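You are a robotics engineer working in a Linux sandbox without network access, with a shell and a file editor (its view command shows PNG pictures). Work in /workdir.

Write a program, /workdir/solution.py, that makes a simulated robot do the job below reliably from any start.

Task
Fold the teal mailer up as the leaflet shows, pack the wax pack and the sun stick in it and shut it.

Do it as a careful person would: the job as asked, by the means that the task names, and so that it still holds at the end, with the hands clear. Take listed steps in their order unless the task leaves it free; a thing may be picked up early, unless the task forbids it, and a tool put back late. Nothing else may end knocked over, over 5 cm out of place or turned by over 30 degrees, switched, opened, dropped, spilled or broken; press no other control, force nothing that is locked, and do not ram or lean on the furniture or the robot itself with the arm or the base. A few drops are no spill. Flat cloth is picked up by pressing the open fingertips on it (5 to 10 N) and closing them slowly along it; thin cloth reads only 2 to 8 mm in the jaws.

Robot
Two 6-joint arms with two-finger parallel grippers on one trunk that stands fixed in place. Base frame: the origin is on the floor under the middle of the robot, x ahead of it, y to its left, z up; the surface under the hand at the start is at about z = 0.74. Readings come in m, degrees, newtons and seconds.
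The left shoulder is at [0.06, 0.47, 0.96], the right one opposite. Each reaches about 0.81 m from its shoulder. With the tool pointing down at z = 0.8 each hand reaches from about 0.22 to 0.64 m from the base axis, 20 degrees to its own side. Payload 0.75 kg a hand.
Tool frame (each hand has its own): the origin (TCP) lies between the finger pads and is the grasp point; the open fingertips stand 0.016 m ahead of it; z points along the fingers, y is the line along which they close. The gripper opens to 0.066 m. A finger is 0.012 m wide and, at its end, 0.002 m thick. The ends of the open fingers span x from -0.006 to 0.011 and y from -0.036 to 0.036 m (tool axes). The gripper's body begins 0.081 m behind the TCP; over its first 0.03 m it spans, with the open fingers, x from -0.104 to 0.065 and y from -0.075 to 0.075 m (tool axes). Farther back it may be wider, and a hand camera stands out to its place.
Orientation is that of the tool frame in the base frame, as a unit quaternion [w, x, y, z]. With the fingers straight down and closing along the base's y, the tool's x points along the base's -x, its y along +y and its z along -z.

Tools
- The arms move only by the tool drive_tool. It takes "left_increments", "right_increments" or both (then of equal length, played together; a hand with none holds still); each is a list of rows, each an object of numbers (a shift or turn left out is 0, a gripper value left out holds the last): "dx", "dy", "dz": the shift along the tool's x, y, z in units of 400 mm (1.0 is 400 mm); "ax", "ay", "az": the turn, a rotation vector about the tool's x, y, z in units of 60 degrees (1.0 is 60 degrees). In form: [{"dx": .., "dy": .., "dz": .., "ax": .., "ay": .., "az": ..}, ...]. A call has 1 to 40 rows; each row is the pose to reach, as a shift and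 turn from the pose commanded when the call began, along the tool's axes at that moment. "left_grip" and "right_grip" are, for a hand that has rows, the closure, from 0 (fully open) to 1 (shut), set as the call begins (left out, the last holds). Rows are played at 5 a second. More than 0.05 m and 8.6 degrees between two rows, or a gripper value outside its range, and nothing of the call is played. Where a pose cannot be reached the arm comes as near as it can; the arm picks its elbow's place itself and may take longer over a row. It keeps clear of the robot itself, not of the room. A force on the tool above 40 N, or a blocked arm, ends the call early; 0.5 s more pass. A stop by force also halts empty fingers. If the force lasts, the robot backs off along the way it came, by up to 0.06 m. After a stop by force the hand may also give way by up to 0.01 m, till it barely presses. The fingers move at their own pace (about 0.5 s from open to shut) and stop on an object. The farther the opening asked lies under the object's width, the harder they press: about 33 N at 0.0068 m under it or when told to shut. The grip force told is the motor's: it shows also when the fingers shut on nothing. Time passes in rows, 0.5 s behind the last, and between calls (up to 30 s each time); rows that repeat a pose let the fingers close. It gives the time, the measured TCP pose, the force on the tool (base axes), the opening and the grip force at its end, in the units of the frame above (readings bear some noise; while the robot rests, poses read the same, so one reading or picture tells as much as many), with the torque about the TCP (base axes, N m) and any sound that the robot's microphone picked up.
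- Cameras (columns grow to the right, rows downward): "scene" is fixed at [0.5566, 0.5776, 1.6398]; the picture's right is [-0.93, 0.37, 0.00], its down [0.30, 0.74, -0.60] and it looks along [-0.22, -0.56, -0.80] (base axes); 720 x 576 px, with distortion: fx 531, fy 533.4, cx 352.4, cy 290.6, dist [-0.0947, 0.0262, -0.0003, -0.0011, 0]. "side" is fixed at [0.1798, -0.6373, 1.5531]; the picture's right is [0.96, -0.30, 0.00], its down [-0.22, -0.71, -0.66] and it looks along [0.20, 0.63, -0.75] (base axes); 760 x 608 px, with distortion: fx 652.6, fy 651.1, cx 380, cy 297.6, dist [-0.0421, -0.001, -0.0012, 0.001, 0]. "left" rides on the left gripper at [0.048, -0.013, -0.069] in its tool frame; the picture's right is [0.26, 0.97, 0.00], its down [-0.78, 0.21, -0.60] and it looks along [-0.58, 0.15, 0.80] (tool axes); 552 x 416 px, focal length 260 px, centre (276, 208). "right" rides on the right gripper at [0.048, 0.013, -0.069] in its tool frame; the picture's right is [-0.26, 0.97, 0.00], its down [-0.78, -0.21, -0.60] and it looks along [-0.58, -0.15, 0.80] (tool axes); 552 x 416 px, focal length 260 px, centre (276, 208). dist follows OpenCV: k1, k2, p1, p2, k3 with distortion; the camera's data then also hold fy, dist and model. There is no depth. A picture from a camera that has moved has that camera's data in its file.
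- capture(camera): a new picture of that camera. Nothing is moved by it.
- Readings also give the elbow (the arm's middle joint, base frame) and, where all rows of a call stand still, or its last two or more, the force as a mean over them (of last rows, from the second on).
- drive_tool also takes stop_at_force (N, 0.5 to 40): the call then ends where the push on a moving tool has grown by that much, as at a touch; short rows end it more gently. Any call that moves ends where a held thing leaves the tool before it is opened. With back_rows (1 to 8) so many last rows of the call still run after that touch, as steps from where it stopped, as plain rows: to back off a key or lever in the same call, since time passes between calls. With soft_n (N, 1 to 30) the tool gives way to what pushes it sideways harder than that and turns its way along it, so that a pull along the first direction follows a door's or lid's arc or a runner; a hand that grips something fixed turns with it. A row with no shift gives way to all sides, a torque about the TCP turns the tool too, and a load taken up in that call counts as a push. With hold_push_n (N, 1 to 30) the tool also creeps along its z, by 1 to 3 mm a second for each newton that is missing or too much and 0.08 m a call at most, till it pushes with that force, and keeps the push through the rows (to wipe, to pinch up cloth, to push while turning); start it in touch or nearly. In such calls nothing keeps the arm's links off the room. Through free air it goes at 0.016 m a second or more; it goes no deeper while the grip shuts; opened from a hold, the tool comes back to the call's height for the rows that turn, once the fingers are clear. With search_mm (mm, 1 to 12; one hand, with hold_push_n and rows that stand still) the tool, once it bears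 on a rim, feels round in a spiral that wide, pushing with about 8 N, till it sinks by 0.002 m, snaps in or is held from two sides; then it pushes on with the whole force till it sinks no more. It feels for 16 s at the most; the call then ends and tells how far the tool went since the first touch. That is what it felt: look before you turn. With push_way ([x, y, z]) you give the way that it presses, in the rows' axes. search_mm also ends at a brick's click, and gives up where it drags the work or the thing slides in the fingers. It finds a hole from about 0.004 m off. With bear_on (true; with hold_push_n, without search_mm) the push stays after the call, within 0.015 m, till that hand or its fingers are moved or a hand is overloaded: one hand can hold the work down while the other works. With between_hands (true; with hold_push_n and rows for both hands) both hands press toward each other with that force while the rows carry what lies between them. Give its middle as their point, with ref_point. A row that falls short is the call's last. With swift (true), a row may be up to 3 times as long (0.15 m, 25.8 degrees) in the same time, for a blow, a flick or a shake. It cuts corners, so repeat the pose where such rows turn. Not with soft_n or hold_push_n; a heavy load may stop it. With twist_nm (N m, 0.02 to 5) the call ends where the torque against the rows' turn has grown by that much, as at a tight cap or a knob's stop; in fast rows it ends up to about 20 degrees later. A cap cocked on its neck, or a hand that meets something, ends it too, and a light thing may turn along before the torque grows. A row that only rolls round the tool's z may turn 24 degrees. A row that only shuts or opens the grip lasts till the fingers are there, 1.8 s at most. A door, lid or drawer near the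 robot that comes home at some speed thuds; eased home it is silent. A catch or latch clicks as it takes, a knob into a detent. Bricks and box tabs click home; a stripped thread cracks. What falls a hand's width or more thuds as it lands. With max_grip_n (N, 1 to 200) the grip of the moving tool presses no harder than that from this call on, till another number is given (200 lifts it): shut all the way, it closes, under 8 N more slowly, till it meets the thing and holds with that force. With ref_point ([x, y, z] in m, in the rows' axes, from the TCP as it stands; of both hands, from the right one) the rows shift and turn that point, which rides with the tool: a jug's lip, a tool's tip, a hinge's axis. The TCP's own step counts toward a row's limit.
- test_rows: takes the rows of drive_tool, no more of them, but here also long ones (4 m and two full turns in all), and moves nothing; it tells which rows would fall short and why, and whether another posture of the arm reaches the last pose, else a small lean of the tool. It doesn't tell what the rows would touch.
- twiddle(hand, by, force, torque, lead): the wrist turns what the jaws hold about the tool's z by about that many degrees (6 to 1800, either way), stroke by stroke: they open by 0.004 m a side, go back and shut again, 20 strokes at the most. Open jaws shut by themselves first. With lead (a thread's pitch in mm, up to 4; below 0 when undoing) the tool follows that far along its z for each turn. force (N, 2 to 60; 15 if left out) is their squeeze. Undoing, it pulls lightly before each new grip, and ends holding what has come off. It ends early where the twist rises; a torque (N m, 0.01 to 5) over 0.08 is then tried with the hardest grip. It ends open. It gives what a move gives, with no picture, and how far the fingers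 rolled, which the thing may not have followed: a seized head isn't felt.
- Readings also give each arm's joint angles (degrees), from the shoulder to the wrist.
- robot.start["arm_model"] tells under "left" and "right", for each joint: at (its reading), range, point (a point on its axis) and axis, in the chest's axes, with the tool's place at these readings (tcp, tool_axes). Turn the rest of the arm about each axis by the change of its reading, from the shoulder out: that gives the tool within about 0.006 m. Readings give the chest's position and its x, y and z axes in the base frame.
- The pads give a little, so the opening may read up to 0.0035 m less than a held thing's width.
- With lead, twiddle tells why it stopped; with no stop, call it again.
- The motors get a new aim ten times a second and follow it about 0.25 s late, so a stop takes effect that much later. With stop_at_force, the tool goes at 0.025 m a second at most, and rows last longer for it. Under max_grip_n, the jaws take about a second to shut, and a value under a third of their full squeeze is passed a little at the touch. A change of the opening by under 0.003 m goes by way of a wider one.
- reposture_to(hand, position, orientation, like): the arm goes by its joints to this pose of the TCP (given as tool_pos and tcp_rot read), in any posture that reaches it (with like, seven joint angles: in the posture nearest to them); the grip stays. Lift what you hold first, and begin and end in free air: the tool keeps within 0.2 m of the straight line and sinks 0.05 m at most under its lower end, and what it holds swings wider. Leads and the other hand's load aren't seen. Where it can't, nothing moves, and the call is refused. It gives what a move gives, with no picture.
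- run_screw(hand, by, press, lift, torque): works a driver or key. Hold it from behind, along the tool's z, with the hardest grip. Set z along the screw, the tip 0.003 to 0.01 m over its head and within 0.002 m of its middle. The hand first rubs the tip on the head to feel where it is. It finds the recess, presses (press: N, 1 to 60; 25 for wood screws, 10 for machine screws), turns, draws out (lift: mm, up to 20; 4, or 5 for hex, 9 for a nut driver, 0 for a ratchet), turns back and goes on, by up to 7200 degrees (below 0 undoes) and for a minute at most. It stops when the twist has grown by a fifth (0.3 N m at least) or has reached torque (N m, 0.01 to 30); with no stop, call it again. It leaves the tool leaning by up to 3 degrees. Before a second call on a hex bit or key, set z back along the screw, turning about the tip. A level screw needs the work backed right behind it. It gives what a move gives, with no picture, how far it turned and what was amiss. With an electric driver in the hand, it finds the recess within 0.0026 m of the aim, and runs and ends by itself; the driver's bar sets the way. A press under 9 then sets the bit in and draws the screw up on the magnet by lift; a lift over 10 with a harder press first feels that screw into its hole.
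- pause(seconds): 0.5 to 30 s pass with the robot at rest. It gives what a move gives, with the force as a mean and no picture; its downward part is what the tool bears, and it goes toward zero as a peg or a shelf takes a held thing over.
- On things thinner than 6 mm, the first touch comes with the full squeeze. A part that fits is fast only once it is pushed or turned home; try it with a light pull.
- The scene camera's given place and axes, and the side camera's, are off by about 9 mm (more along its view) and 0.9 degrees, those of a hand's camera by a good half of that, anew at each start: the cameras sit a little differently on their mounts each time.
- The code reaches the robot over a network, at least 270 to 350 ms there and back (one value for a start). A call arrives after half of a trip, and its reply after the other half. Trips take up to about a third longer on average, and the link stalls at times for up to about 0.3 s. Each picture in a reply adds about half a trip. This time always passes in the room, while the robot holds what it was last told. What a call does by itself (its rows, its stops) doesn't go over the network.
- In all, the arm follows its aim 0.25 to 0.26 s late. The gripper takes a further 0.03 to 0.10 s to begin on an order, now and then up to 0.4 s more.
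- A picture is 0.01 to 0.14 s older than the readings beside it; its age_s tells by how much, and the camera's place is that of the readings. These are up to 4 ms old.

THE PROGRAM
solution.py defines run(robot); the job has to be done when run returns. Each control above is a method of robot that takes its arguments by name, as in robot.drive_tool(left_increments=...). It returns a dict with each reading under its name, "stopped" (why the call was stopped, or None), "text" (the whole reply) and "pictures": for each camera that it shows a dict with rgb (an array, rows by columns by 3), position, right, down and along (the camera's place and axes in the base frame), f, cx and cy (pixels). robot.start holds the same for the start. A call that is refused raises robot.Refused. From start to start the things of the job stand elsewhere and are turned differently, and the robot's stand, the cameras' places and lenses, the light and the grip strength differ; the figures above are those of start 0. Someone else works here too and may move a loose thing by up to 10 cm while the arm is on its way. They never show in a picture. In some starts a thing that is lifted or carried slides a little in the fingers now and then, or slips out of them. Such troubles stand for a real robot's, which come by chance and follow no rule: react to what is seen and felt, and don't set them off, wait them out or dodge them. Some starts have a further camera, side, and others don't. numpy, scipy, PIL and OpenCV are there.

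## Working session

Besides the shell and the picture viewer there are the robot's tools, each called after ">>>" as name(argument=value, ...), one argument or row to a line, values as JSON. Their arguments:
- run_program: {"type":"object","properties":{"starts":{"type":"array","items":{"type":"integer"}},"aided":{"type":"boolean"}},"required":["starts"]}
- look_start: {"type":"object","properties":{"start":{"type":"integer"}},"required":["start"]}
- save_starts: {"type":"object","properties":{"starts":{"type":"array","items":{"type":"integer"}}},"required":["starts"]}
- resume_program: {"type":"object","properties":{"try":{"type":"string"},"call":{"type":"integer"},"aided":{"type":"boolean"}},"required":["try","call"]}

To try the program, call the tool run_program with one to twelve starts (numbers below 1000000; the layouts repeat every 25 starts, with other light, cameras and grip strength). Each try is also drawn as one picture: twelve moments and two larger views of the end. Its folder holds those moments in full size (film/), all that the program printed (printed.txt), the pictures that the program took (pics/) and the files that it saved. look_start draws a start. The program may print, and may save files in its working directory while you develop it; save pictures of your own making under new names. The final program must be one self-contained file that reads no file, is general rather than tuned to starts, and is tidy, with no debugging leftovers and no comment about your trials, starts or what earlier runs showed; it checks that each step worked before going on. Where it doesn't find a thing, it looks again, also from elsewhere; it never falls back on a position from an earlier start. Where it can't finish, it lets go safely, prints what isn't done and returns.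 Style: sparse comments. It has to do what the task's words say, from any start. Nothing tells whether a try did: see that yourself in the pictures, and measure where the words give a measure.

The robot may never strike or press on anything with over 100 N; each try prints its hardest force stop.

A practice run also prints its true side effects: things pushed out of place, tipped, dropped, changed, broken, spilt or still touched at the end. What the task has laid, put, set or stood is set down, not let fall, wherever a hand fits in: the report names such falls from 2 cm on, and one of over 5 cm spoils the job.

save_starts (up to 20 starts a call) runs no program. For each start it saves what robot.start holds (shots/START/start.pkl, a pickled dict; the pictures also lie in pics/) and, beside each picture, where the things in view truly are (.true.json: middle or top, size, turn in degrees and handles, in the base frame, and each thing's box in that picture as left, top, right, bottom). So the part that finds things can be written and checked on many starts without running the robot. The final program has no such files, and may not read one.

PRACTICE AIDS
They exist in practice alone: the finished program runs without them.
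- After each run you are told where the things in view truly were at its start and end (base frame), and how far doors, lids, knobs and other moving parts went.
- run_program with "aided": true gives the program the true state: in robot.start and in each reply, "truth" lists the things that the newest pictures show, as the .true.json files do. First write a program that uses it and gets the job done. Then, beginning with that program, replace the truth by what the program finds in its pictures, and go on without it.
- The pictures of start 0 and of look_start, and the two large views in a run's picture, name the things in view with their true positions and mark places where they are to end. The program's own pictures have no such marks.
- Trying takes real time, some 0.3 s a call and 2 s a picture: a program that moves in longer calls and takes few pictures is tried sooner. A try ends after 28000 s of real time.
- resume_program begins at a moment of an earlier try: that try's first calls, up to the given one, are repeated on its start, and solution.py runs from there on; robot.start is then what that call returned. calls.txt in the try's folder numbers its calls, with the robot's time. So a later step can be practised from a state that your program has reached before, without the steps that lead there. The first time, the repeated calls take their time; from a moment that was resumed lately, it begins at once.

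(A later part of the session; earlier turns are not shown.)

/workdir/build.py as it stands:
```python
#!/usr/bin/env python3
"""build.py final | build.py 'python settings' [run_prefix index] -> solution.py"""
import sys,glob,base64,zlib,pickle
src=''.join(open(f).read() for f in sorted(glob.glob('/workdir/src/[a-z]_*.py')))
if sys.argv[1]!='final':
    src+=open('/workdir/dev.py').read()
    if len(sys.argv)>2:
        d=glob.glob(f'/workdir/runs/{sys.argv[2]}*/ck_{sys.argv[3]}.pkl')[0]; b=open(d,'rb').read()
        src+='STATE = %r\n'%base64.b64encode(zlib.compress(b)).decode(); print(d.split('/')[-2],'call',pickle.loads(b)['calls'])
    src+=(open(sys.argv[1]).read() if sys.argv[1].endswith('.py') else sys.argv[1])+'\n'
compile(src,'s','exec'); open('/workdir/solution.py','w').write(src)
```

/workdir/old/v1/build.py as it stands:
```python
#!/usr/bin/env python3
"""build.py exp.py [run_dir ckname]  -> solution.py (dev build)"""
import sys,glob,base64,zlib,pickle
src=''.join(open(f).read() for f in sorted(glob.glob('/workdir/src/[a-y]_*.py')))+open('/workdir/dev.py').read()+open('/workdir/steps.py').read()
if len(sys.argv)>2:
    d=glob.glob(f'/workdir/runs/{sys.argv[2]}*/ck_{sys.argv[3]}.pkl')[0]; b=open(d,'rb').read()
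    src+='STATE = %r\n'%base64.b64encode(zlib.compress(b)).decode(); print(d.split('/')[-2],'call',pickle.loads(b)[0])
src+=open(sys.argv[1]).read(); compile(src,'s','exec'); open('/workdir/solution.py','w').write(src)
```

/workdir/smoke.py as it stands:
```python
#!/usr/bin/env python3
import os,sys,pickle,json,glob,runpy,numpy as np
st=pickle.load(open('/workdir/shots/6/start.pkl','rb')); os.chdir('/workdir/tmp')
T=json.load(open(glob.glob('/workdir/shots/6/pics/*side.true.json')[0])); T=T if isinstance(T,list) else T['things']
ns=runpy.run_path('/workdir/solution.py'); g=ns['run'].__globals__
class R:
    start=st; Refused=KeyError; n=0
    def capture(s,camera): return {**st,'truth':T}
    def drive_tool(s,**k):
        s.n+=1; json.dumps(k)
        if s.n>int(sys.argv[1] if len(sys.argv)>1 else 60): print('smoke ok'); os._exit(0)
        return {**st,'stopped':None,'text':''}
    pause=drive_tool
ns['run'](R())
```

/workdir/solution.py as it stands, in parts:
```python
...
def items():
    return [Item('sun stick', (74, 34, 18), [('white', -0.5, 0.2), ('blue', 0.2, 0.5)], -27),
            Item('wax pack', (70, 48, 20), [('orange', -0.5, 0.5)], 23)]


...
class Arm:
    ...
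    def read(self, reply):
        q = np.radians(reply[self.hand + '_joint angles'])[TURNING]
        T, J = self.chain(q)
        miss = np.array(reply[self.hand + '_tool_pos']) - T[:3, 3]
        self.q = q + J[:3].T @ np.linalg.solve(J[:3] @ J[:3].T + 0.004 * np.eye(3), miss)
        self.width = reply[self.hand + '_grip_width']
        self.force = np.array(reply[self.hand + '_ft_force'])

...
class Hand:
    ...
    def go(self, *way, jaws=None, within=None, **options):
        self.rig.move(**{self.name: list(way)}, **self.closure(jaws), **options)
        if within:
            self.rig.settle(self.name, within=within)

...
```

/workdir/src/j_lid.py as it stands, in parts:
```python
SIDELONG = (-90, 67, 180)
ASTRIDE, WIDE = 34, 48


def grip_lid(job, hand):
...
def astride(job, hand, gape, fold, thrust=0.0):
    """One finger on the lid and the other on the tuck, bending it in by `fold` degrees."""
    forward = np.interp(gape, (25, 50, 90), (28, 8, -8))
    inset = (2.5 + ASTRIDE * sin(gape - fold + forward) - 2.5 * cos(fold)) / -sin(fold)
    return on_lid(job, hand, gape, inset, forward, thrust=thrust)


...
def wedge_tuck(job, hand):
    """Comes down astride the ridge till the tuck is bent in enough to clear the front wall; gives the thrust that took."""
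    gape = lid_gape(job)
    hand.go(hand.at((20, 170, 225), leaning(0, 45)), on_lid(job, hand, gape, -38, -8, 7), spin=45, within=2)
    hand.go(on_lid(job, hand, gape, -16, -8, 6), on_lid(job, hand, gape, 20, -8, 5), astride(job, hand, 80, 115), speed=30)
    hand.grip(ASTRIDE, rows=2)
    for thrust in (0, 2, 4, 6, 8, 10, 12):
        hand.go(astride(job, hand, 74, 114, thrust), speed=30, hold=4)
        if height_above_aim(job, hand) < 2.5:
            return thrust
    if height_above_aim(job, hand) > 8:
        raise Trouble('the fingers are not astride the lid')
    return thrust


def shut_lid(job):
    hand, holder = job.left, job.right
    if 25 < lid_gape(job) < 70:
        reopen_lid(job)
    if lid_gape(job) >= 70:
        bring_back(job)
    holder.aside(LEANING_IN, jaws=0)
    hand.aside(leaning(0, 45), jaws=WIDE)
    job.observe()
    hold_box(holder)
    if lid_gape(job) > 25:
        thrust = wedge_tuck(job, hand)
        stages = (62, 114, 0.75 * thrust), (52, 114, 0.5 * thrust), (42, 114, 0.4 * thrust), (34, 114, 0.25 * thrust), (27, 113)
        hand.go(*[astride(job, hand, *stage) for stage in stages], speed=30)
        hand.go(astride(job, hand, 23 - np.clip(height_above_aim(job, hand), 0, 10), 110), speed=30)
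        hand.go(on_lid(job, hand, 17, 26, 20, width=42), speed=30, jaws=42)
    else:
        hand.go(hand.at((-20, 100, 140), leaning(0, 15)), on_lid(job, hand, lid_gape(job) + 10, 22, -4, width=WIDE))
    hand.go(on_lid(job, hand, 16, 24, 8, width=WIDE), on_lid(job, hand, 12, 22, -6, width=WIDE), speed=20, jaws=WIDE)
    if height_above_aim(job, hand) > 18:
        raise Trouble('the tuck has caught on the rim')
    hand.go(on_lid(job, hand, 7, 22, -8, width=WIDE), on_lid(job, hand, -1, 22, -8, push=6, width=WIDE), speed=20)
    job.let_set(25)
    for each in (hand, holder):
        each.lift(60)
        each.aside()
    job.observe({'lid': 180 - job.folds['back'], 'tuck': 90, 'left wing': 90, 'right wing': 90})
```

```bash
cd /workdir && cat runs/099*/full.txt | cut -c1-230
```

```text
{'left wing': 93.4, 'right wing': 92.7, 'left top': 91.8, 'right top': 93.7, 'left outer': 89.5, 'right outer': 89.6, 'left inner': 87.6, 'right inner': 85.7, 'tuck': 67.3, 'lid': 1.6, 'front': 89.3, 'back': 87.0}
[51] shut_lid:1853 F=89 B=87 Lid=2 Tk=67 lo=90 lt=92 li=88 lfe=89 lbe=90 lw=93 ro=90 rt=94 ri=86 rfe=89 rbe=89 rw=93 | 403 -10 2  || err 0.1 -0.2 -0.3 rt-6 ri+6
     [60] wedge_tuck:1833 l tip [ 48.8  20.4 195.3] miss [ 1.2 -0.6  0.2] f [ 5. -4.  2.] w 48.0  | 403 -10 2/0
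     [62] wedge_tuck:1834 l tip [ 43.   15.9 147.5] miss [-1.5 -5.2 10.4] f [ 2. -0.  6.] w 48.1 Tk=111 | 403 -10 2/0
     [64] wedge_tuck:1834 l tip [ 24.1  16.6 143.5] miss [-0.4 -4.   7.5] f [10. -9.  0.] w 48.0 Tk=106 Lid=11 B=89 | 403 -10 2/0
     [67] wedge_tuck:1837 l tip [ 18.1  16.3 141.7] miss [ 1.  -3.9  8.8] f [ 9. -8.  1.] w 34.8 Tk=111 B=90 | 403 -10 2/0
     [69] wedge_tuck:1837 l tip [ 18.1  16.2 140.2] miss [ 1.  -4.   7.3] f [-1. -1.  5.] w 34.1 Tk=114 | 403 -10 2/0
     [71] wedge_tuck:1837 l tip [ 17.4  16.9 135.9] miss [ 0.3 -3.3  3. ] f [-1. -1.  5.] w 34.1 Tk=118 Lid=12 | 403 -10 2/0
     [73] wedge_tuck:1837 l tip [ 17.1  18.3 132.8] miss [-0.1 -1.9 -0.1] f [-3.  0.  6.] w 34.1 Tk=122 | 403 -10 2/0
     [75] shut_lid:1858 l tip [  5.2  19.8 123. ] miss [9.9 0.5 8.7] f [ 9. -8.  2.] w 34.7 Tk=124 Lid=23 | 402 -10 2/0
     [77] shut_lid:1858 l tip [-10.4  17.6 106.6] miss [ 7.2 -0.7 12. ] f [ 2. -1.  8.] w 34.4 Lid=42 | 402 -10 2/0
     [79] shut_lid:1858 l tip [-17.2  16.5  95.1] miss [ 4.1 -1.6  8.8] f [-0.  1.  7.] w 34.5 Tk=121 Lid=53 | 402 -10 2/0
     [81] shut_lid:1859 l tip [-24.   15.8  81.4] miss [ 1.1 -2.1  9.6] f [0. 1. 7.] w 34.6 Tk=115 Lid=67 | 402 -10 2/0
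     [83] shut_lid:1860 l tip [-27.6  17.6  82. ] miss [ 5.  -0.6  5.4] f [-1.  1. -3.] w 41.9 Tk=105 | 402 -10 2/0
     [85] shut_lid:1863 l tip [-33.3  19.4  89.5] miss [ 9.  -1.2  8.6] f [-5.  8.  2.] w 48.3  | 402 -10 2/0
     [87] shut_lid:1866 l tip [-38.7  21.7  66.8] miss [5.6 0.9 1.4] f [ 2. -4.  5.] w 47.7 Lid=92 Tk=88 | 402 -10 3/0
     [90] shut_lid:1869 l tip [-39.4  22.4 127. ] miss [4.9 1.6 1.7] f [ 0.  1. -5.] w 48.0  | 402 -10 3/0
     [93] shut_lid:1869 r tip [-11.6  79.5 133.7] miss [ 3.4 -1.5  6.7] f [-0.  0. -6.] w 0.1  | 402 -10 3/0
[99] shut_lid:1871  | 402 -10 3  || err 0.7 0.6 -0.7 rt-5 ri+6
gape -0.5262504602549001
gape -0.5262504602549001
```

```bash
cd /workdir && python3 - <<'E'
s=open('src/j_lid.py').read()
s=s.replace("astride(job, hand, 74, 114, thrust)","astride(job, hand, 74, TUCKED, thrust)").replace("astride(job, hand, 80, 115)","astride(job, hand, 80, TUCKED)")
s=s.replace("""        stages = (62, 114, 0.75 * thrust), (52, 114, 0.5 * thrust), (42, 114, 0.4 * thrust), (34, 114, 0.25 * thrust), (27, 113)
        hand.go(*[astride(job, hand, *stage) for stage in stages], speed=30)
""","""        shares = {62: 0.75, 52: 0.5, 42: 0.4, 34: 0.25, 27: 0}
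        hand.go(*[astride(job, hand, gape, TUCKED, share * thrust) for gape, share in shares.items()], speed=30)
""").replace("0, 10), 110), speed=30)","0, 10), TUCKED - 4), speed=30)").replace("ASTRIDE, WIDE = 34, 48\n","ASTRIDE, WIDE = 34, 48\nTUCKED = 115.5\n")
open('src/j_lid.py','w').write(s)
E
./build.py final && timeout 200 python3 -u smoke.py 3 2>&1 | tail -5; sed -n '/^def on_lid/,$p' src/j_lid.py | tail -62; python3 -m pyflakes solution.py 2>&1 | head; cp solution.py old/final_d.py; cp -r src old/src_d
```

```text
smoke ok
        raise Trouble('the tuck is not between the fingers')
    hand.go(*[on_tuck(job, hand, *stage) for stage in np.linspace((gape, fold), (132, 98), 7)[1:]], speed=60)
    job.let_set(10)
    hand.go(*[on_tuck(job, hand, *stage) for stage in ((118, 90), (104, 76), (90, 62))], speed=60)
    hand.grip(30, rows=2)
    hand.go(on_tuck(job, hand, 90, 62, 140))
    holder.lift(40)
    for each in (hand, holder):
        each.aside()
    job.observe({'lid': 0, 'tuck': 58})
    if lid_gape(job) < 70:
        raise Trouble('the lid has not stayed open')


def height_above_aim(job, hand):
    return job.rig.miss(hand.name)[2] / MM


def wedge_tuck(job, hand):
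    """Comes down astride the ridge till the tuck is bent in enough to clear the front wall; gives the thrust that took."""
    gape = lid_gape(job)
    hand.go(hand.at((20, 170, 225), leaning(0, 45)), on_lid(job, hand, gape, -38, -8, 7), spin=45, within=2)
    hand.go(on_lid(job, hand, gape, -16, -8, 6), on_lid(job, hand, gape, 20, -8, 5), astride(job, hand, 80, TUCKED), speed=30)
    hand.grip(ASTRIDE, rows=2)
    for thrust in (0, 2, 4, 6, 8, 10, 12):
        hand.go(astride(job, hand, 74, TUCKED, thrust), speed=30, hold=4)
        if height_above_aim(job, hand) < 2.5:
            return thrust
    if height_above_aim(job, hand) > 8:
        raise Trouble('the fingers are not astride the lid')
    return thrust


def shut_lid(job):
    hand, holder = job.left, job.right
    if 25 < lid_gape(job) < 70:
        reopen_lid(job)
    if lid_gape(job) >= 70:
        bring_back(job)
    holder.aside(LEANING_IN, jaws=0)
    hand.aside(leaning(0, 45), jaws=WIDE)
    job.observe()
    hold_box(holder)
    if lid_gape(job) > 25:
        thrust = wedge_tuck(job, hand)
        shares = {62: 0.75, 52: 0.5, 42: 0.4, 34: 0.25, 27: 0}
        hand.go(*[astride(job, hand, gape, TUCKED, share * thrust) for gape, share in shares.items()], speed=30)
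        hand.go(astride(job, hand, 23 - np.clip(height_above_aim(job, hand), 0, 10), TUCKED - 4), speed=30)
        hand.go(on_lid(job, hand, 17, 26, 20, width=42), speed=30, jaws=42)
    else:
        hand.go(hand.at((-20, 100, 140), leaning(0, 15)), on_lid(job, hand, lid_gape(job) + 10, 22, -4, width=WIDE))
    hand.go(on_lid(job, hand, 16, 24, 8, width=WIDE), on_lid(job, hand, 12, 22, -6, width=WIDE), speed=20, jaws=WIDE)
    if height_above_aim(job, hand) > 18:
        raise Trouble('the tuck has caught on the rim')
    hand.go(on_lid(job, hand, 7, 22, -8, width=WIDE), on_lid(job, hand, -1, 22, -8, push=6, width=WIDE), speed=20)
    job.let_set(25)
    for each in (hand, holder):
        each.lift(60)
        each.aside()
    job.observe({'lid': 180 - job.folds['back'], 'tuck': 90, 'left wing': 90, 'right wing': 90})


python3.13: No module named pyflakes
```

>>> run_program(
  starts=[613,614,615,616,617,618,619,620,621,622,623,624],
  aided=false,
)

```text
start 613: the program ran to its end; ended at 1554 s after 684 calls; force stops 0; side effects: none; picture: runs/100_start613/film.png
truly, at the start (base frame, m): teal mailer middle [0.379, -0.022, 0.741], turned -17.0 degrees; wax pack middle [0.382, 0.299, 0.75], turned 40.0 degrees; teal mailer inside top [0.38, -0.018, 0.743], turned -17.0 degrees; sun stick middle [0.454, -0.309, 0.749], turned 84.0 degrees; teal mailer lid middle [0.426, 0.13, 0.741], turned to -0.0 degrees (shut 90.0, open 0.0); teal mailer left lid wing middle [0.335, 0.158, 0.741], turned to 0.0 degrees (shut 90.0, open 0.0); teal mailer tuck flap middle [0.448, 0.202, 0.741], turned to -0.0 degrees (shut 90.0, open 0.0); teal mailer back wall middle [0.402, 0.055, 0.741], turned to -0.0 degrees (shut 90.0, open 0.0);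 teal mailer left back ear middle [0.305, 0.083, 0.741], turned to 0.0 degrees (shut 90.0, open 0.0); teal mailer right lid wing middle [0.516, 0.102, 0.741], turned to 0.0 degrees (shut 90.0, open 0.0); teal mailer right back ear middle [0.499, 0.023, 0.741], turned to 0.0 degrees (shut 90.0, open 0.0); teal mailer left outer wall middle [0.269, 0.012, 0.741], turned to -0.0 degrees (shut 90.0, open 0.0); teal mailer left wall top middle [0.235, 0.022, 0.741], turned to -0.0 degrees (shut 90.0, open 0.0); teal mailer left inner wall middle [0.203, 0.032, 0.741], turned to -0.0 degrees (shut 90.0, open 0.0); teal mailer right outer wall middle [0.489, -0.056, 0.741], turned to -0.0 degrees (shut 90.0, open 0.0); teal mailer front wall middle [0.355, -0.099, 0.741], turned to 0.0 degrees (shut 90.0, open 0.0)
truly, at the end (base frame, m): teal mailer middle [0.4, -0.008, 0.741], turned -92.0 degrees; teal mailer left wall top middle [0.402, 0.072, 0.804], turned to 94.0 degrees (shut 90.0, open 0.0); teal mailer right wall top middle [0.397, -0.088, 0.805], turned to 89.1 degrees (shut 90.0, open 0.0); teal mailer left outer wall middle [0.403, 0.076, 0.773], turned to 89.6 degrees (shut 90.0, open 0.0); teal mailer left front ear middle [0.373, 0.073, 0.773], turned to 89.4 degrees (shut 90.0, open 0.0); teal mailer left inner wall middle [0.402, 0.068, 0.773], turned to 85.3 degrees (shut 90.0, open 0.0); teal mailer left lid wing middle [0.404, 0.063, 0.779], turned to 92.8 degrees (shut 90.0, open 0.0); teal mailer right outer wall middle [0.397, -0.091, 0.773], turned to 89.6 degrees (shut 90.0, open 0.0); teal mailer right inner wall middle [0.397, -0.084, 0.774], turned to 90.3 degrees (shut 90.0, open 0.0); teal mailer lid middle [0.4, -0.008, 0.802], turned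 to 91.5 degrees (shut 90.0, open 0.0); teal mailer tuck flap middle [0.353, -0.006, 0.772], turned to 88.0 degrees (shut 90.0, open 0.0); teal mailer front wall middle [0.349, -0.006, 0.773], turned to 85.9 degrees (shut 90.0, open 0.0); teal mailer back wall middle [0.448, -0.009, 0.773], turned to 91.2 degrees (shut 90.0, open 0.0)
truly, parts that move: teal mailer lid turns from 90 (shut) to 0 (open) degrees: -0 at the start, -4 to 91.6 on the way, 91.5 at the end; teal mailer left lid wing turns from 90 (shut) to 0 (open) degrees: 0 at the start, 0 to 172 on the way, 92.8 at the end; teal mailer tuck flap turns from 90 (shut) to 0 (open) degrees: -0 at the start, -0.3 to 119.6 on the way, 88 at the end; teal mailer back wall turns from 90 (shut) to 0 (open) degrees: -0 at the start, -0.1 to 91.2 on the way, 91.2 at the end; teal mailer left back ear turns from 90 (shut) to 0 (open) degrees: 0 at the start, -27.8 to 170.1 on the way, 89.4 at the end; teal mailer right lid wing turns from 90 (shut) to 0 (open) degrees: 0 at the start, -0.1 to 172 on the way, 94.9 at the end; teal mailer right back ear turns from 90 (shut) to 0 (open) degrees: 0 at the start, -27.8 to 170.3 on the way, 89.4 at the end; teal mailer left outer wall turns from 90 (shut) to 0 (open) degrees: -0 at the start, -0.9 to 90.6 on the way, 89.6 at the end
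The mailer is folded, packed and shut.

start 614: the program ran to its end; ended at 1586 s after 703 calls; force stops 0; side effects: none; picture: runs/100_start614/film.png
truly, at the start (base frame, m): teal mailer middle [0.352, 0.082, 0.741], turned -163.0 degrees; wax pack middle [0.597, 0.216, 0.75], turned 174.0 degrees; teal mailer inside top [0.353, 0.078, 0.743], turned -163.0 degrees; sun stick middle [0.345, -0.287, 0.749], turned -42.0 degrees; teal mailer right lid wing middle [0.307, -0.098, 0.741], turned to 0.0 degrees (shut 90.0, open 0.0); teal mailer lid middle [0.398, -0.071, 0.741], turned to -0.0 degrees (shut 90.0, open 0.0); teal mailer tuck flap middle [0.42, -0.143, 0.741], turned to -0.0 degrees (shut 90.0, open 0.0); teal mailer right back ear middle [0.278, -0.023, 0.741], turned to 0.0 degrees (shut 90.0, open 0.0); teal mailer back wall middle [0.375, 0.004, 0.741], turned to -0.0 degrees (shut 90.0, open 0.0); teal mailer left lid wing middle [0.489, -0.043, 0.741], turned to 0.0 degrees (shut 90.0, open 0.0); teal mailer right outer wall middle [0.242, 0.048, 0.741], turned to -0.0 degrees (shut 90.0, open 0.0); teal mailer left back ear middle [0.472, 0.036, 0.741], turned to 0.0 degrees (shut 90.0, open 0.0); teal mailer left front ear middle [0.426, 0.187, 0.741], turned to -0.0 degrees (shut 90.0, open 0.0); teal mailer right wall top middle [0.208, 0.038, 0.741], turned to -0.0 degrees (shut 90.0, open 0.0); teal mailer right inner wall middle [0.176, 0.028, 0.741], turned to -0.0 degrees (shut 90.0, open 0.0); teal mailer front wall middle [0.328, 0.158, 0.741], turned to 0.0 degrees (shut 90.0, open 0.0)
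truly, at the end (base frame, m): teal mailer middle [0.414, 0.0, 0.741], turned -91.0 degrees; teal mailer left wall top middle [0.416, 0.08, 0.804], turned to 94.0 degrees (shut 90.0, open 0.0); teal mailer right wall top middle [0.413, -0.081, 0.805], turned to 88.7 degrees (shut 90.0, open 0.0); teal mailer left outer wall middle [0.416, 0.083, 0.773], turned to 89.6 degrees (shut 90.0, open 0.0); teal mailer right outer wall middle [0.412, -0.084, 0.773], turned to 89.6 degrees (shut 90.0, open 0.0); teal mailer left inner wall middle [0.415, 0.076, 0.773], turned to 85.3 degrees (shut 90.0, open 0.0); teal mailer right inner wall middle [0.413, -0.077, 0.774], turned to 90.6 degrees (shut 90.0, open 0.0); teal mailer lid middle [0.414, 0.0, 0.802], turned to 91.4 degrees (shut 90.0, open 0.0); teal mailer tuck flap middle [0.368, 0.001, 0.772], turned to 88.1 degrees (shut 90.0, open 0.0); teal mailer front wall middle [0.364, 0.001, 0.773], turned to 88.3 degrees (shut 90.0, open 0.0); teal mailer back wall middle [0.462, -0.001, 0.773], turned to 91.2 degrees (shut 90.0, open 0.0); leaflet middle [0.771, 0.032, 0.873], turned -86.0 degrees
truly, parts that move: teal mailer right lid wing turns from 90 (shut) to 0 (open) degrees: 0 at the start, -0.1 to 172 on the way, 89.1 at the end; teal mailer lid turns from 90 (shut) to 0 (open) degrees: -0 at the start, -4.8 to 91.6 on the way, 91.4 at the end; teal mailer tuck flap turns from 90 (shut) to 0 (open) degrees: -0 at the start, -0.2 to 123.7 on the way, 88.1 at the end; teal mailer right back ear turns from 90 (shut) to 0 (open) degrees: 0 at the start, -33.3 to 172 on the way, 89.5 at the end; teal mailer back wall turns from 90 (shut) to 0 (open) degrees: -0 at the start, -0.1 to 91.2 on the way, 91.2 at the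 end; teal mailer left lid wing turns from 90 (shut) to 0 (open) degrees: 0 at the start, 0 to 172 on the way, 91 at the end; teal mailer right outer wall turns from 90 (shut) to 0 (open) degrees: -0 at the start, -0.1 to 90.6 on the way, 89.6 at the end; teal mailer left back ear turns from 90 (shut) to 0 (open) degrees: 0 at the start, -33.3 to 172 on the way, 89.4 at the end
The mailer is folded, packed and shut.

start 615: the program ran to its end; ended at 1482 s after 653 calls; force stops 0; side effects: none; picture: runs/100_start615/film.png
truly, at the start (base frame, m): teal mailer middle [0.426, -0.102, 0.741], turned -32.0 degrees; wax pack middle [0.46, 0.296, 0.75], turned 91.0 degrees; teal mailer inside top [0.428, -0.099, 0.743], turned -32.0 degrees; sun stick middle [0.37, -0.319, 0.749], turned -164.0 degrees; teal mailer front wall middle [0.383, -0.17, 0.741], turned to 0.0 degrees (shut 90.0, open 0.0); teal mailer right front ear middle [0.469, -0.223, 0.741], turned to -0.0 degrees (shut 90.0, open 0.0); teal mailer left front ear middle [0.298, -0.115, 0.741], turned to -0.0 degrees (shut 90.0, open 0.0); teal mailer right outer wall middle [0.523, -0.164, 0.741], turned to -0.0 degrees (shut 90.0, open 0.0); teal mailer left outer wall middle [0.329, -0.041, 0.741], turned to -0.0 degrees (shut 90.0, open 0.0); teal mailer left inner wall middle [0.27, -0.004, 0.741], turned to -0.0 degrees (shut 90.0, open 0.0); teal mailer left wall top middle [0.299, -0.022, 0.741], turned to -0.0 degrees (shut 90.0, open 0.0); teal mailer right wall top middle [0.553, -0.182, 0.741], turned to -0.0 degrees (shut 90.0, open 0.0); teal mailer left back ear middle [0.382, 0.019, 0.741], turned to 0.0 degrees (shut 90.0, open 0.0); teal mailer back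 wall middle [0.469, -0.034, 0.741], turned to -0.0 degrees (shut 90.0, open 0.0); teal mailer right inner wall middle [0.581, -0.2, 0.741], turned to -0.0 degrees (shut 90.0, open 0.0); teal mailer right back ear middle [0.554, -0.089, 0.741], turned to 0.0 degrees (shut 90.0, open 0.0)
truly, at the end (base frame, m): teal mailer middle [0.385, -0.005, 0.741], turned -93.0 degrees; teal mailer left wall top middle [0.39, 0.075, 0.804], turned to 93.4 degrees (shut 90.0, open 0.0); teal mailer right wall top middle [0.38, -0.085, 0.804], turned to 94.1 degrees (shut 90.0, open 0.0); teal mailer left outer wall middle [0.39, 0.078, 0.773], turned to 89.6 degrees (shut 90.0, open 0.0); teal mailer right outer wall middle [0.38, -0.089, 0.773], turned to 89.6 degrees (shut 90.0, open 0.0); teal mailer left inner wall middle [0.39, 0.071, 0.773], turned to 85.9 degrees (shut 90.0, open 0.0); teal mailer left lid wing middle [0.391, 0.065, 0.78], turned to 94.4 degrees (shut 90.0, open 0.0); teal mailer right inner wall middle [0.381, -0.082, 0.773], turned to 85.3 degrees (shut 90.0, open 0.0); teal mailer right lid wing middle [0.382, -0.076, 0.78], turned to 93.8 degrees (shut 90.0, open 0.0); teal mailer lid middle [0.385, -0.005, 0.803], turned to 90.9 degrees (shut 90.0, open 0.0); teal mailer tuck flap middle [0.339, -0.003, 0.773], turned to 88.6 degrees (shut 90.0, open 0.0); teal mailer front wall middle [0.335, -0.002, 0.773], turned to 88.5 degrees (shut 90.0, open 0.0); teal mailer back wall middle [0.433, -0.008, 0.773], turned to 91.2 degrees (shut 90.0, open 0.0)
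truly, parts that move: teal mailer front wall turns from 90 (shut) to 0 (open) degrees: 0 at the start, 0 to 143.8 on the way, 88.5 at the end; teal mailer right front ear turns from 90 (shut) to 0 (open) degrees: -0 at the start, -15.6 to 159 on the way, 89.4 at the end; teal mailer left front ear turns from 90 (shut) to 0 (open) degrees: -0 at the start, -16.9 to 165.8 on the way, 89.4 at the end; teal mailer right outer wall turns from 90 (shut) to 0 (open) degrees: -0 at the start, -0.2 to 90.7 on the way, 89.6 at the end; teal mailer left outer wall turns from 90 (shut) to 0 (open) degrees: -0 at the start, -1.8 to 90.7 on the way, 89.6 at the end; teal mailer left inner wall turns from 90 (shut) to 0 (open) degrees: -0 at the start, -0 to 108.8 on the way, 85.9 at the end; teal mailer left wall top turns from 90 (shut) to 0 (open) degrees: -0 at the start, -0 to 98.9 on the way, 93.4 at the end; teal mailer right wall top turns from 90 (shut) to 0 (open) degrees: -0 at the start, -0 to 99 on the way, 94.1 at the end
packing the wax pack: a move was stopped: stopped in row 4 (left hand): the held thing left the tool; the commanded pose is now the measured one
The mailer is folded, packed and shut.

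start 616: the program ran to its end; ended at 1513 s after 695 calls; force stops 0; side effects: none; picture: runs/100_start616/film.png
truly, at the start (base frame, m): teal mailer middle [0.385, 0.022, 0.741], turned -43.0 degrees; wax pack middle [0.33, 0.305, 0.75], turned 133.0 degrees; teal mailer inside top [0.388, 0.025, 0.743], turned -43.0 degrees; sun stick middle [0.367, -0.305, 0.749], turned 129.0 degrees; teal mailer right front ear middle [0.406, -0.104, 0.741], turned to -0.0 degrees (shut 90.0, open 0.0); teal mailer front wall middle [0.331, -0.036, 0.741], turned to 0.0 degrees (shut 90.0, open 0.0); teal mailer left back ear middle [0.364, 0.149, 0.741], turned to 0.0 degrees (shut 90.0, open 0.0); teal mailer left outer wall middle [0.3, 0.1, 0.741], turned to -0.0 degrees (shut 90.0, open 0.0); teal mailer left wall top middle [0.275, 0.124, 0.741], turned to -0.0 degrees (shut 90.0, open 0.0); teal mailer left inner wall middle [0.25, 0.147, 0.741], turned to -0.0 degrees (shut 90.0, open 0.0); teal mailer left lid wing middle [0.423, 0.204, 0.741], turned to 0.0 degrees (shut 90.0, open 0.0); teal mailer right outer wall middle [0.47, -0.055, 0.741], turned to -0.0 degrees (shut 90.0, open 0.0); teal mailer left front ear middle [0.257, 0.033, 0.741], turned to -0.0 degrees (shut 90.0, open 0.0); teal mailer back wall middle [0.44, 0.082, 0.741], turned to -0.0 degrees (shut 90.0, open 0.0); teal mailer right wall top middle [0.495, -0.079, 0.741], turned to -0.0 degrees (shut 90.0, open 0.0); teal mailer right inner wall middle [0.52, -0.102, 0.741], turned to -0.0 degrees (shut 90.0, open 0.0)
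truly, at the end (base frame, m): teal mailer middle [0.395, -0.013, 0.741], turned -86.0 degrees; teal mailer left wall top middle [0.389, 0.067, 0.804], turned to 94.0 degrees (shut 90.0, open 0.0); teal mailer right wall top middle [0.401, -0.093, 0.804], turned to 94.3 degrees (shut 90.0, open 0.0); teal mailer left outer wall middle [0.389, 0.071, 0.773], turned to 89.6 degrees (shut 90.0, open 0.0); teal mailer left inner wall middle [0.389, 0.064, 0.773], turned to 85.3 degrees (shut 90.0, open 0.0); teal mailer right outer wall middle [0.401, -0.096, 0.773], turned to 89.6 degrees (shut 90.0, open 0.0); teal mailer left lid wing middle [0.392, 0.059, 0.779], turned to 91.5 degrees (shut 90.0, open 0.0); teal mailer right inner wall middle [0.4, -0.089, 0.773], turned to 85.1 degrees (shut 90.0, open 0.0); teal mailer right lid wing middle [0.402, -0.084, 0.779], turned to 91.3 degrees (shut 90.0, open 0.0); teal mailer lid middle [0.395, -0.013, 0.802], turned to 91.5 degrees (shut 90.0, open 0.0); teal mailer front wall middle [0.344, -0.016, 0.773], turned to 85.9 degrees (shut 90.0, open 0.0); teal mailer tuck flap middle [0.349, -0.016, 0.772], turned to 88.0 degrees (shut 90.0, open 0.0); teal mailer back wall middle [0.443, -0.009, 0.773], turned to 91.2 degrees (shut 90.0, open 0.0)
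truly, parts that move: teal mailer right front ear turns from 90 (shut) to 0 (open) degrees: -0 at the start, -18.8 to 166.3 on the way, 89.4 at the end; teal mailer front wall turns from 90 (shut) to 0 (open) degrees: 0 at the start, 0 to 144.9 on the way, 85.9 at the end; teal mailer left back ear turns from 90 (shut) to 0 (open) degrees: 0 at the start, -30.1 to 169.5 on the way, 89.4 at the end; teal mailer left outer wall turns from 90 (shut) to 0 (open) degrees: -0 at the start, -2.6 to 90.5 on the way, 89.6 at the end; teal mailer left wall top turns from 90 (shut) to 0 (open) degrees: -0 at the start, -0 to 98.9 on the way, 94 at the end; teal mailer left inner wall turns from 90 (shut) to 0 (open) degrees: -0 at the start, -0.3 to 108.7 on the way, 85.3 at the end; teal mailer left lid wing turns from 90 (shut) to 0 (open) degrees: 0 at the start, -0.1 to 172 on the way, 91.5 at the end; teal mailer right outer wall turns from 90 (shut) to 0 (open) degrees: -0 at the start, -0.2 to 90.7 on the way, 89.6 at the end
making room for the sun stick: the sun stick is no longer there
The mailer is folded, packed and shut.

start 617: the program ran to its end; ended at 1613 s after 705 calls; force stops 0; side effects: none; picture: runs/100_start617/film.png
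truly, at the start (base frame, m): teal mailer middle [0.505, -0.022, 0.741], turned 98.0 degrees; wax pack middle [0.457, 0.368, 0.75], turned 24.0 degrees; teal mailer inside top [0.501, -0.022, 0.743], turned 98.0 degrees; sun stick middle [0.339, -0.35, 0.749], turned -66.0 degrees; teal mailer left lid wing middle [0.36, -0.137, 0.741], turned to 0.0 degrees (shut 90.0, open 0.0); teal mailer right lid wing middle [0.335, 0.051, 0.741], turned to 0.0 degrees (shut 90.0, open 0.0); teal mailer tuck flap middle [0.272, -0.053, 0.741], turned to -0.0 degrees (shut 90.0, open 0.0); teal mailer lid middle [0.347, -0.043, 0.741], turned to -0.0 degrees (shut 90.0, open 0.0); teal mailer right back ear middle [0.413, 0.068, 0.741], turned to 0.0 degrees (shut 90.0, open 0.0); teal mailer left back ear middle [0.44, -0.133, 0.741], turned to 0.0 degrees (shut 90.0, open 0.0); teal mailer back wall middle [0.425, -0.033, 0.741], turned to -0.0 degrees (shut 90.0, open 0.0); teal mailer right wall top middle [0.485, 0.127, 0.741], turned to -0.0 degrees (shut 90.0, open 0.0); teal mailer right outer wall middle [0.49, 0.092, 0.741], turned to -0.0 degrees (shut 90.0, open 0.0); teal mailer right inner wall middle [0.481, 0.16, 0.741], turned to -0.0 degrees (shut 90.0, open 0.0); teal mailer left outer wall middle [0.52, -0.136, 0.741], turned to -0.0 degrees (shut 90.0, open 0.0); teal mailer left wall top middle [0.525, -0.171, 0.741], turned to -0.0 degrees (shut 90.0, open 0.0)
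truly, at the end (base frame, m): teal mailer middle [0.408, 0.0, 0.741], turned -88.0 degrees; teal mailer left wall top middle [0.405, 0.08, 0.804], turned to 93.4 degrees (shut 90.0, open 0.0); teal mailer right wall top middle [0.411, -0.08, 0.804], turned to 93.5 degrees (shut 90.0, open 0.0); teal mailer left outer wall middle [0.405, 0.083, 0.773], turned to 89.6 degrees (shut 90.0, open 0.0); teal mailer left inner wall middle [0.405, 0.076, 0.773], turned to 86.0 degrees (shut 90.0, open 0.0); teal mailer left lid wing middle [0.407, 0.07, 0.78], turned to 95.5 degrees (shut 90.0, open 0.0); teal mailer right outer wall middle [0.411, -0.084, 0.773], turned to 89.6 degrees (shut 90.0, open 0.0); teal mailer right inner wall middle [0.411, -0.077, 0.773], turned to 85.8 degrees (shut 90.0, open 0.0); teal mailer right lid wing middle [0.413, -0.071, 0.779], turned to 92.5 degrees (shut 90.0, open 0.0); teal mailer lid middle [0.408, 0.0, 0.802], turned to 91.4 degrees (shut 90.0, open 0.0); teal mailer tuck flap middle [0.362, -0.002, 0.772], turned to 88.1 degrees (shut 90.0, open 0.0); teal mailer front wall middle [0.358, -0.002, 0.773], turned to 87.2 degrees (shut 90.0, open 0.0); teal mailer back wall middle [0.456, 0.002, 0.773], turned to 91.2 degrees (shut 90.0, open 0.0); leaflet middle [0.758, -0.124, 0.873], turned -82.0 degrees
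truly, parts that move: teal mailer left lid wing turns from 90 (shut) to 0 (open) degrees: 0 at the start, 0 to 172 on the way, 95.5 at the end; teal mailer right lid wing turns from 90 (shut) to 0 (open) degrees: 0 at the start, 0 to 172 on the way, 92.5 at the end; teal mailer tuck flap turns from 90 (shut) to 0 (open) degrees: -0 at the start, -0.7 to 123.4 on the way, 88.1 at the end; teal mailer lid turns from 90 (shut) to 0 (open) degrees: -0 at the start, -5 to 91.6 on the way, 91.4 at the end; teal mailer right back ear turns from 90 (shut) to 0 (open) degrees: 0 at the start, -31.1 to 172 on the way, 89.5 at the end; teal mailer left back ear turns from 90 (shut) to 0 (open) degrees: 0 at the start, -31.9 to 172 on the way, 89.4 at the end; teal mailer back wall turns from 90 (shut) to 0 (open) degrees: -0 at the start, -0.1 to 91.2 on the way, 91.2 at the end; teal mailer right wall top turns from 90 (shut) to 0 (open) degrees: -0 at the start, -0.4 to 94.4 on the way, 93.5 at the end
The mailer is folded, packed and shut.

start 618: the program ran to its end; ended at 1444 s after 642 calls; force stops 0; side effects: none; picture: runs/100_start618/film.png
truly, at the start (base frame, m): teal mailer middle [0.3, 0.004, 0.741], turned -103.0 degrees; wax pack middle [0.419, 0.232, 0.75], turned -165.0 degrees; teal mailer inside top [0.303, 0.003, 0.743], turned -103.0 degrees; sun stick middle [0.328, -0.272, 0.749], turned -13.0 degrees; teal mailer right back ear middle [0.353, -0.113, 0.741], turned to 0.0 degrees (shut 90.0, open 0.0); teal mailer right outer wall middle [0.273, -0.108, 0.741], turned to -0.0 degrees (shut 90.0, open 0.0); teal mailer right wall top middle [0.265, -0.142, 0.741], turned to -0.0 degrees (shut 90.0, open 0.0); teal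 mailer right lid wing middle [0.433, -0.125, 0.741], turned to 0.0 degrees (shut 90.0, open 0.0); teal mailer right inner wall middle [0.257, -0.175, 0.741], turned to -0.0 degrees (shut 90.0, open 0.0); teal mailer back wall middle [0.378, -0.015, 0.741], turned to -0.0 degrees (shut 90.0, open 0.0); teal mailer left outer wall middle [0.326, 0.116, 0.741], turned to -0.0 degrees (shut 90.0, open 0.0); teal mailer left wall top middle [0.334, 0.15, 0.741], turned to -0.0 degrees (shut 90.0, open 0.0); teal mailer right front ear middle [0.199, -0.077, 0.741], turned to -0.0 degrees (shut 90.0, open 0.0); teal mailer left inner wall middle [0.342, 0.183, 0.741], turned to -0.0 degrees (shut 90.0, open 0.0); teal mailer lid middle [0.455, -0.033, 0.741], turned to -0.0 degrees (shut 90.0, open 0.0); teal mailer left front ear middle [0.246, 0.121, 0.741], turned to -0.0 degrees (shut 90.0, open 0.0)
truly, at the end (base frame, m): teal mailer middle [0.407, -0.013, 0.741], turned -89.0 degrees; teal mailer left wall top middle [0.405, 0.067, 0.804], turned to 93.7 degrees (shut 90.0, open 0.0); teal mailer right wall top middle [0.409, -0.094, 0.804], turned to 94.4 degrees (shut 90.0, open 0.0); teal mailer left outer wall middle [0.405, 0.07, 0.773], turned to 89.6 degrees (shut 90.0, open 0.0); teal mailer right outer wall middle [0.409, -0.097, 0.773], turned to 89.6 degrees (shut 90.0, open 0.0); teal mailer left inner wall middle [0.405, 0.063, 0.773], turned to 85.7 degrees (shut 90.0, open 0.0); teal mailer left lid wing middle [0.407, 0.056, 0.78], turned to 95.6 degrees (shut 90.0, open 0.0); teal mailer right inner wall middle [0.408, -0.09, 0.773], turned to 84.9 degrees (shut 90.0, open 0.0); teal mailer right lid wing middle [0.41, -0.084, 0.779], turned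 to 93.5 degrees (shut 90.0, open 0.0); teal mailer lid middle [0.407, -0.013, 0.802], turned to 91.5 degrees (shut 90.0, open 0.0); teal mailer tuck flap middle [0.36, -0.014, 0.772], turned to 88.1 degrees (shut 90.0, open 0.0); teal mailer front wall middle [0.357, -0.015, 0.773], turned to 88.6 degrees (shut 90.0, open 0.0); teal mailer back wall middle [0.455, -0.012, 0.773], turned to 91.2 degrees (shut 90.0, open 0.0); leaflet middle [0.702, 0.146, 0.873], turned -85.0 degrees
truly, parts that move: teal mailer right back ear turns from 90 (shut) to 0 (open) degrees: 0 at the start, -27.9 to 172 on the way, 89.4 at the end; teal mailer right outer wall turns from 90 (shut) to 0 (open) degrees: -0 at the start, -0.2 to 90.8 on the way, 89.6 at the end; teal mailer right wall top turns from 90 (shut) to 0 (open) degrees: -0 at the start, -0 to 98.6 on the way, 94.4 at the end; teal mailer right lid wing turns from 90 (shut) to 0 (open) degrees: 0 at the start, -1.1 to 172 on the way, 93.5 at the end; teal mailer right inner wall turns from 90 (shut) to 0 (open) degrees: -0 at the start, -0 to 108.6 on the way, 84.9 at the end; teal mailer back wall turns from 90 (shut) to 0 (open) degrees: -0 at the start, -0 to 91.2 on the way, 91.2 at the end; teal mailer left outer wall turns from 90 (shut) to 0 (open) degrees: -0 at the start, -3.1 to 90.7 on the way, 89.6 at the end; teal mailer left wall top turns from 90 (shut) to 0 (open) degrees: -0 at the start, -0.1 to 99.1 on the way, 93.7 at the end
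The mailer is folded, packed and shut.

start 619: the program ran to its end; ended at 1496 s after 657 calls; force stops 0; side effects: none; picture: runs/100_start619/film.png
truly, at the start (base frame, m): teal mailer middle [0.412, -0.06, 0.741], turned 102.0 degrees; wax pack middle [0.317, 0.288, 0.75], turned 150.0 degrees; teal mailer inside top [0.408, -0.061, 0.743], turned 102.0 degrees; sun stick middle [0.356, -0.314, 0.749], turned -104.0 degrees; teal mailer left back ear middle [0.356, -0.176, 0.741], turned to 0.0 degrees (shut 90.0, open 0.0); teal mailer left outer wall middle [0.436, -0.172, 0.741], turned to -0.0 degrees (shut 90.0, open 0.0); teal mailer left wall top middle [0.444, -0.206, 0.741], turned to -0.0 degrees (shut 90.0, open 0.0); teal mailer left lid wing middle [0.277, -0.187, 0.741], turned to 0.0 degrees (shut 90.0, open 0.0); teal mailer left inner wall middle [0.451, -0.239, 0.741], turned to -0.0 degrees (shut 90.0, open 0.0); teal mailer back wall middle [0.333, -0.077, 0.741], turned to -0.0 degrees (shut 90.0, open 0.0); teal mailer lid middle [0.256, -0.094, 0.741], turned to -0.0 degrees (shut 90.0, open 0.0); teal mailer left front ear middle [0.511, -0.142, 0.741], turned to -0.0 degrees (shut 90.0, open 0.0); teal mailer front wall middle [0.49, -0.042, 0.741], turned to 0.0 degrees (shut 90.0, open 0.0); teal mailer tuck flap middle [0.183, -0.11, 0.741], turned to -0.0 degrees (shut 90.0, open 0.0); teal mailer right back ear middle [0.313, 0.022, 0.741], turned to 0.0 degrees (shut 90.0, open 0.0); teal mailer right inner wall middle [0.372, 0.12, 0.741], turned to -0.0 degrees (shut 90.0, open 0.0)
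truly, at the end (base frame, m): teal mailer middle [0.402, -0.005, 0.741], turned -89.0 degrees; teal mailer left wall top middle [0.401, 0.076, 0.804], turned to 90.6 degrees (shut 90.0, open 0.0); teal mailer right wall top middle [0.404, -0.085, 0.804], turned to 92.5 degrees (shut 90.0, open 0.0); teal mailer left outer wall middle [0.401, 0.079, 0.773], turned to 89.6 degrees (shut 90.0, open 0.0); teal mailer left front ear middle [0.371, 0.075, 0.773], turned to 89.4 degrees (shut 90.0, open 0.0); teal mailer left inner wall middle [0.401, 0.072, 0.774], turned to 88.7 degrees (shut 90.0, open 0.0); teal mailer right outer wall middle [0.404, -0.088, 0.773], turned to 89.6 degrees (shut 90.0, open 0.0); teal mailer right inner wall middle [0.404, -0.081, 0.774], turned to 86.8 degrees (shut 90.0, open 0.0); teal mailer right lid wing middle [0.406, -0.076, 0.779], turned to 91.9 degrees (shut 90.0, open 0.0); teal mailer lid middle [0.403, -0.005, 0.802], turned to 91.5 degrees (shut 90.0, open 0.0); teal mailer tuck flap middle [0.356, -0.006, 0.772], turned to 88.0 degrees (shut 90.0, open 0.0); teal mailer front wall middle [0.351, -0.006, 0.773], turned to 85.7 degrees (shut 90.0, open 0.0); teal mailer back wall middle [0.451, -0.004, 0.773], turned to 91.2 degrees (shut 90.0, open 0.0)
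truly, parts that move: teal mailer left back ear turns from 90 (shut) to 0 (open) degrees: 0 at the start, -30.2 to 170 on the way, 89.4 at the end; teal mailer left outer wall turns from 90 (shut) to 0 (open) degrees: -0 at the start, -2.1 to 90.7 on the way, 89.6 at the end; teal mailer left wall top turns from 90 (shut) to 0 (open) degrees: -0 at the start, -0.1 to 99.2 on the way, 90.6 at the end; teal mailer left lid wing turns from 90 (shut) to 0 (open) degrees: 0 at the start, 0 to 172 on the way, 94.1 at the end; teal mailer left inner wall turns from 90 (shut) to 0 (open) degrees: -0 at the start, -0 to 108.9 on the way, 88.7 at the end; teal mailer back wall turns from 90 (shut) to 0 (open) degrees: -0 at the start, -0.1 to 91.2 on the way, 91.2 at the end; teal mailer lid turns from 90 (shut) to 0 (open) degrees: -0 at the start, -6.2 to 91.6 on the way, 91.5 at the end; teal mailer left front ear turns from 90 (shut) to 0 (open) degrees: -0 at the start, -20.1 to 162.7 on the way, 89.4 at the end
The mailer is folded, packed and shut.

start 620: the program ran to its end; ended at 1440 s after 657 calls; force stops 0; side effects: none; picture: runs/100_start620/film.png
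truly, at the start (base frame, m): teal mailer middle [0.383, -0.073, 0.741], turned -105.0 degrees; wax pack middle [0.322, 0.274, 0.75], turned -65.0 degrees; teal mailer inside top [0.386, -0.074, 0.743], turned -105.0 degrees; sun stick middle [0.463, -0.28, 0.749], turned -32.0 degrees; teal mailer left front ear middle [0.333, 0.046, 0.741], turned to -0.0 degrees (shut 90.0, open 0.0); teal mailer left inner wall middle [0.431, 0.104, 0.741], turned to -0.0 degrees (shut 90.0, open 0.0); teal mailer left wall top middle [0.422, 0.072, 0.741], turned to -0.0 degrees (shut 90.0, open 0.0); teal mailer left outer wall middle [0.413, 0.038, 0.741], turned to -0.0 degrees (shut 90.0, open 0.0); teal mailer right back ear middle [0.432, -0.191, 0.741], turned to 0.0 degrees (shut 90.0, open 0.0); teal mailer right wall top middle [0.343, -0.217, 0.741], turned to -0.0 degrees (shut 90.0, open 0.0); teal mailer right outer wall middle [0.352, -0.184, 0.741], turned to -0.0 degrees (shut 90.0, open 0.0); teal mailer right inner wall middle [0.334, -0.25, 0.741], turned to -0.0 degrees (shut 90.0, open 0.0); teal mailer right lid wing middle [0.511, -0.206, 0.741], turned to 0.0 degrees (shut 90.0, open 0.0); teal mailer front wall middle [0.305, -0.052, 0.741], turned to 0.0 degrees (shut 90.0, open 0.0); teal mailer left back ear middle [0.485, 0.004, 0.741], turned to 0.0 degrees (shut 90.0, open 0.0); teal mailer back wall middle [0.46, -0.094, 0.741], turned to -0.0 degrees (shut 90.0, open 0.0)
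truly, at the end (base frame, m): teal mailer middle [0.402, -0.002, 0.741], turned -91.0 degrees; teal mailer left wall top middle [0.403, 0.078, 0.805], turned to 89.0 degrees (shut 90.0, open 0.0); teal mailer right wall top middle [0.401, -0.082, 0.804], turned to 94.4 degrees (shut 90.0, open 0.0); teal mailer left outer wall middle [0.403, 0.082, 0.773], turned to 89.6 degrees (shut 90.0, open 0.0); teal mailer right outer wall middle [0.401, -0.085, 0.773], turned to 89.6 degrees (shut 90.0, open 0.0); teal mailer left inner wall middle [0.403, 0.074, 0.774], turned to 90.3 degrees (shut 90.0, open 0.0); teal mailer right inner wall middle [0.401, -0.078, 0.773], turned to 85.0 degrees (shut 90.0, open 0.0); teal mailer right lid wing middle [0.403, -0.073, 0.779], turned to 91.4 degrees (shut 90.0, open 0.0); teal mailer lid middle [0.402, -0.002, 0.802], turned to 91.4 degrees (shut 90.0, open 0.0); teal mailer front wall middle [0.352, -0.001, 0.773], turned to 88.3 degrees (shut 90.0, open 0.0); teal mailer back wall middle [0.45, -0.002, 0.773], turned to 91.2 degrees (shut 90.0, open 0.0); leaflet middle [0.735, -0.201, 0.873], turned -96.0 degrees
truly, parts that move: teal mailer left front ear turns from 90 (shut) to 0 (open) degrees: -0 at the start, -18.7 to 164.6 on the way, 89.4 at the end; teal mailer left inner wall turns from 90 (shut) to 0 (open) degrees: -0 at the start, -0 to 108.2 on the way, 90.3 at the end; teal mailer left wall top turns from 90 (shut) to 0 (open) degrees: -0 at the start, -0.1 to 98.7 on the way, 89 at the end; teal mailer left outer wall turns from 90 (shut) to 0 (open) degrees: -0 at the start, -0.9 to 90.6 on the way, 89.6 at the end; teal mailer right back ear turns from 90 (shut) to 0 (open) degrees: 0 at the start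, -32.4 to 172 on the way, 89.5 at the end; teal mailer right wall top turns from 90 (shut) to 0 (open) degrees: -0 at the start, -1.5 to 99.2 on the way, 94.4 at the end; teal mailer right outer wall turns from 90 (shut) to 0 (open) degrees: -0 at the start, -0.2 to 90.7 on the way, 89.6 at the end; teal mailer right inner wall turns from 90 (shut) to 0 (open) degrees: -0 at the start, -0 to 109 on the way, 85 at the end
The mailer is folded, packed and shut.

start 621: the program ran to its end; ended at 1439 s after 634 calls; force stops 0; side effects: none; picture: runs/100_start621/film.png
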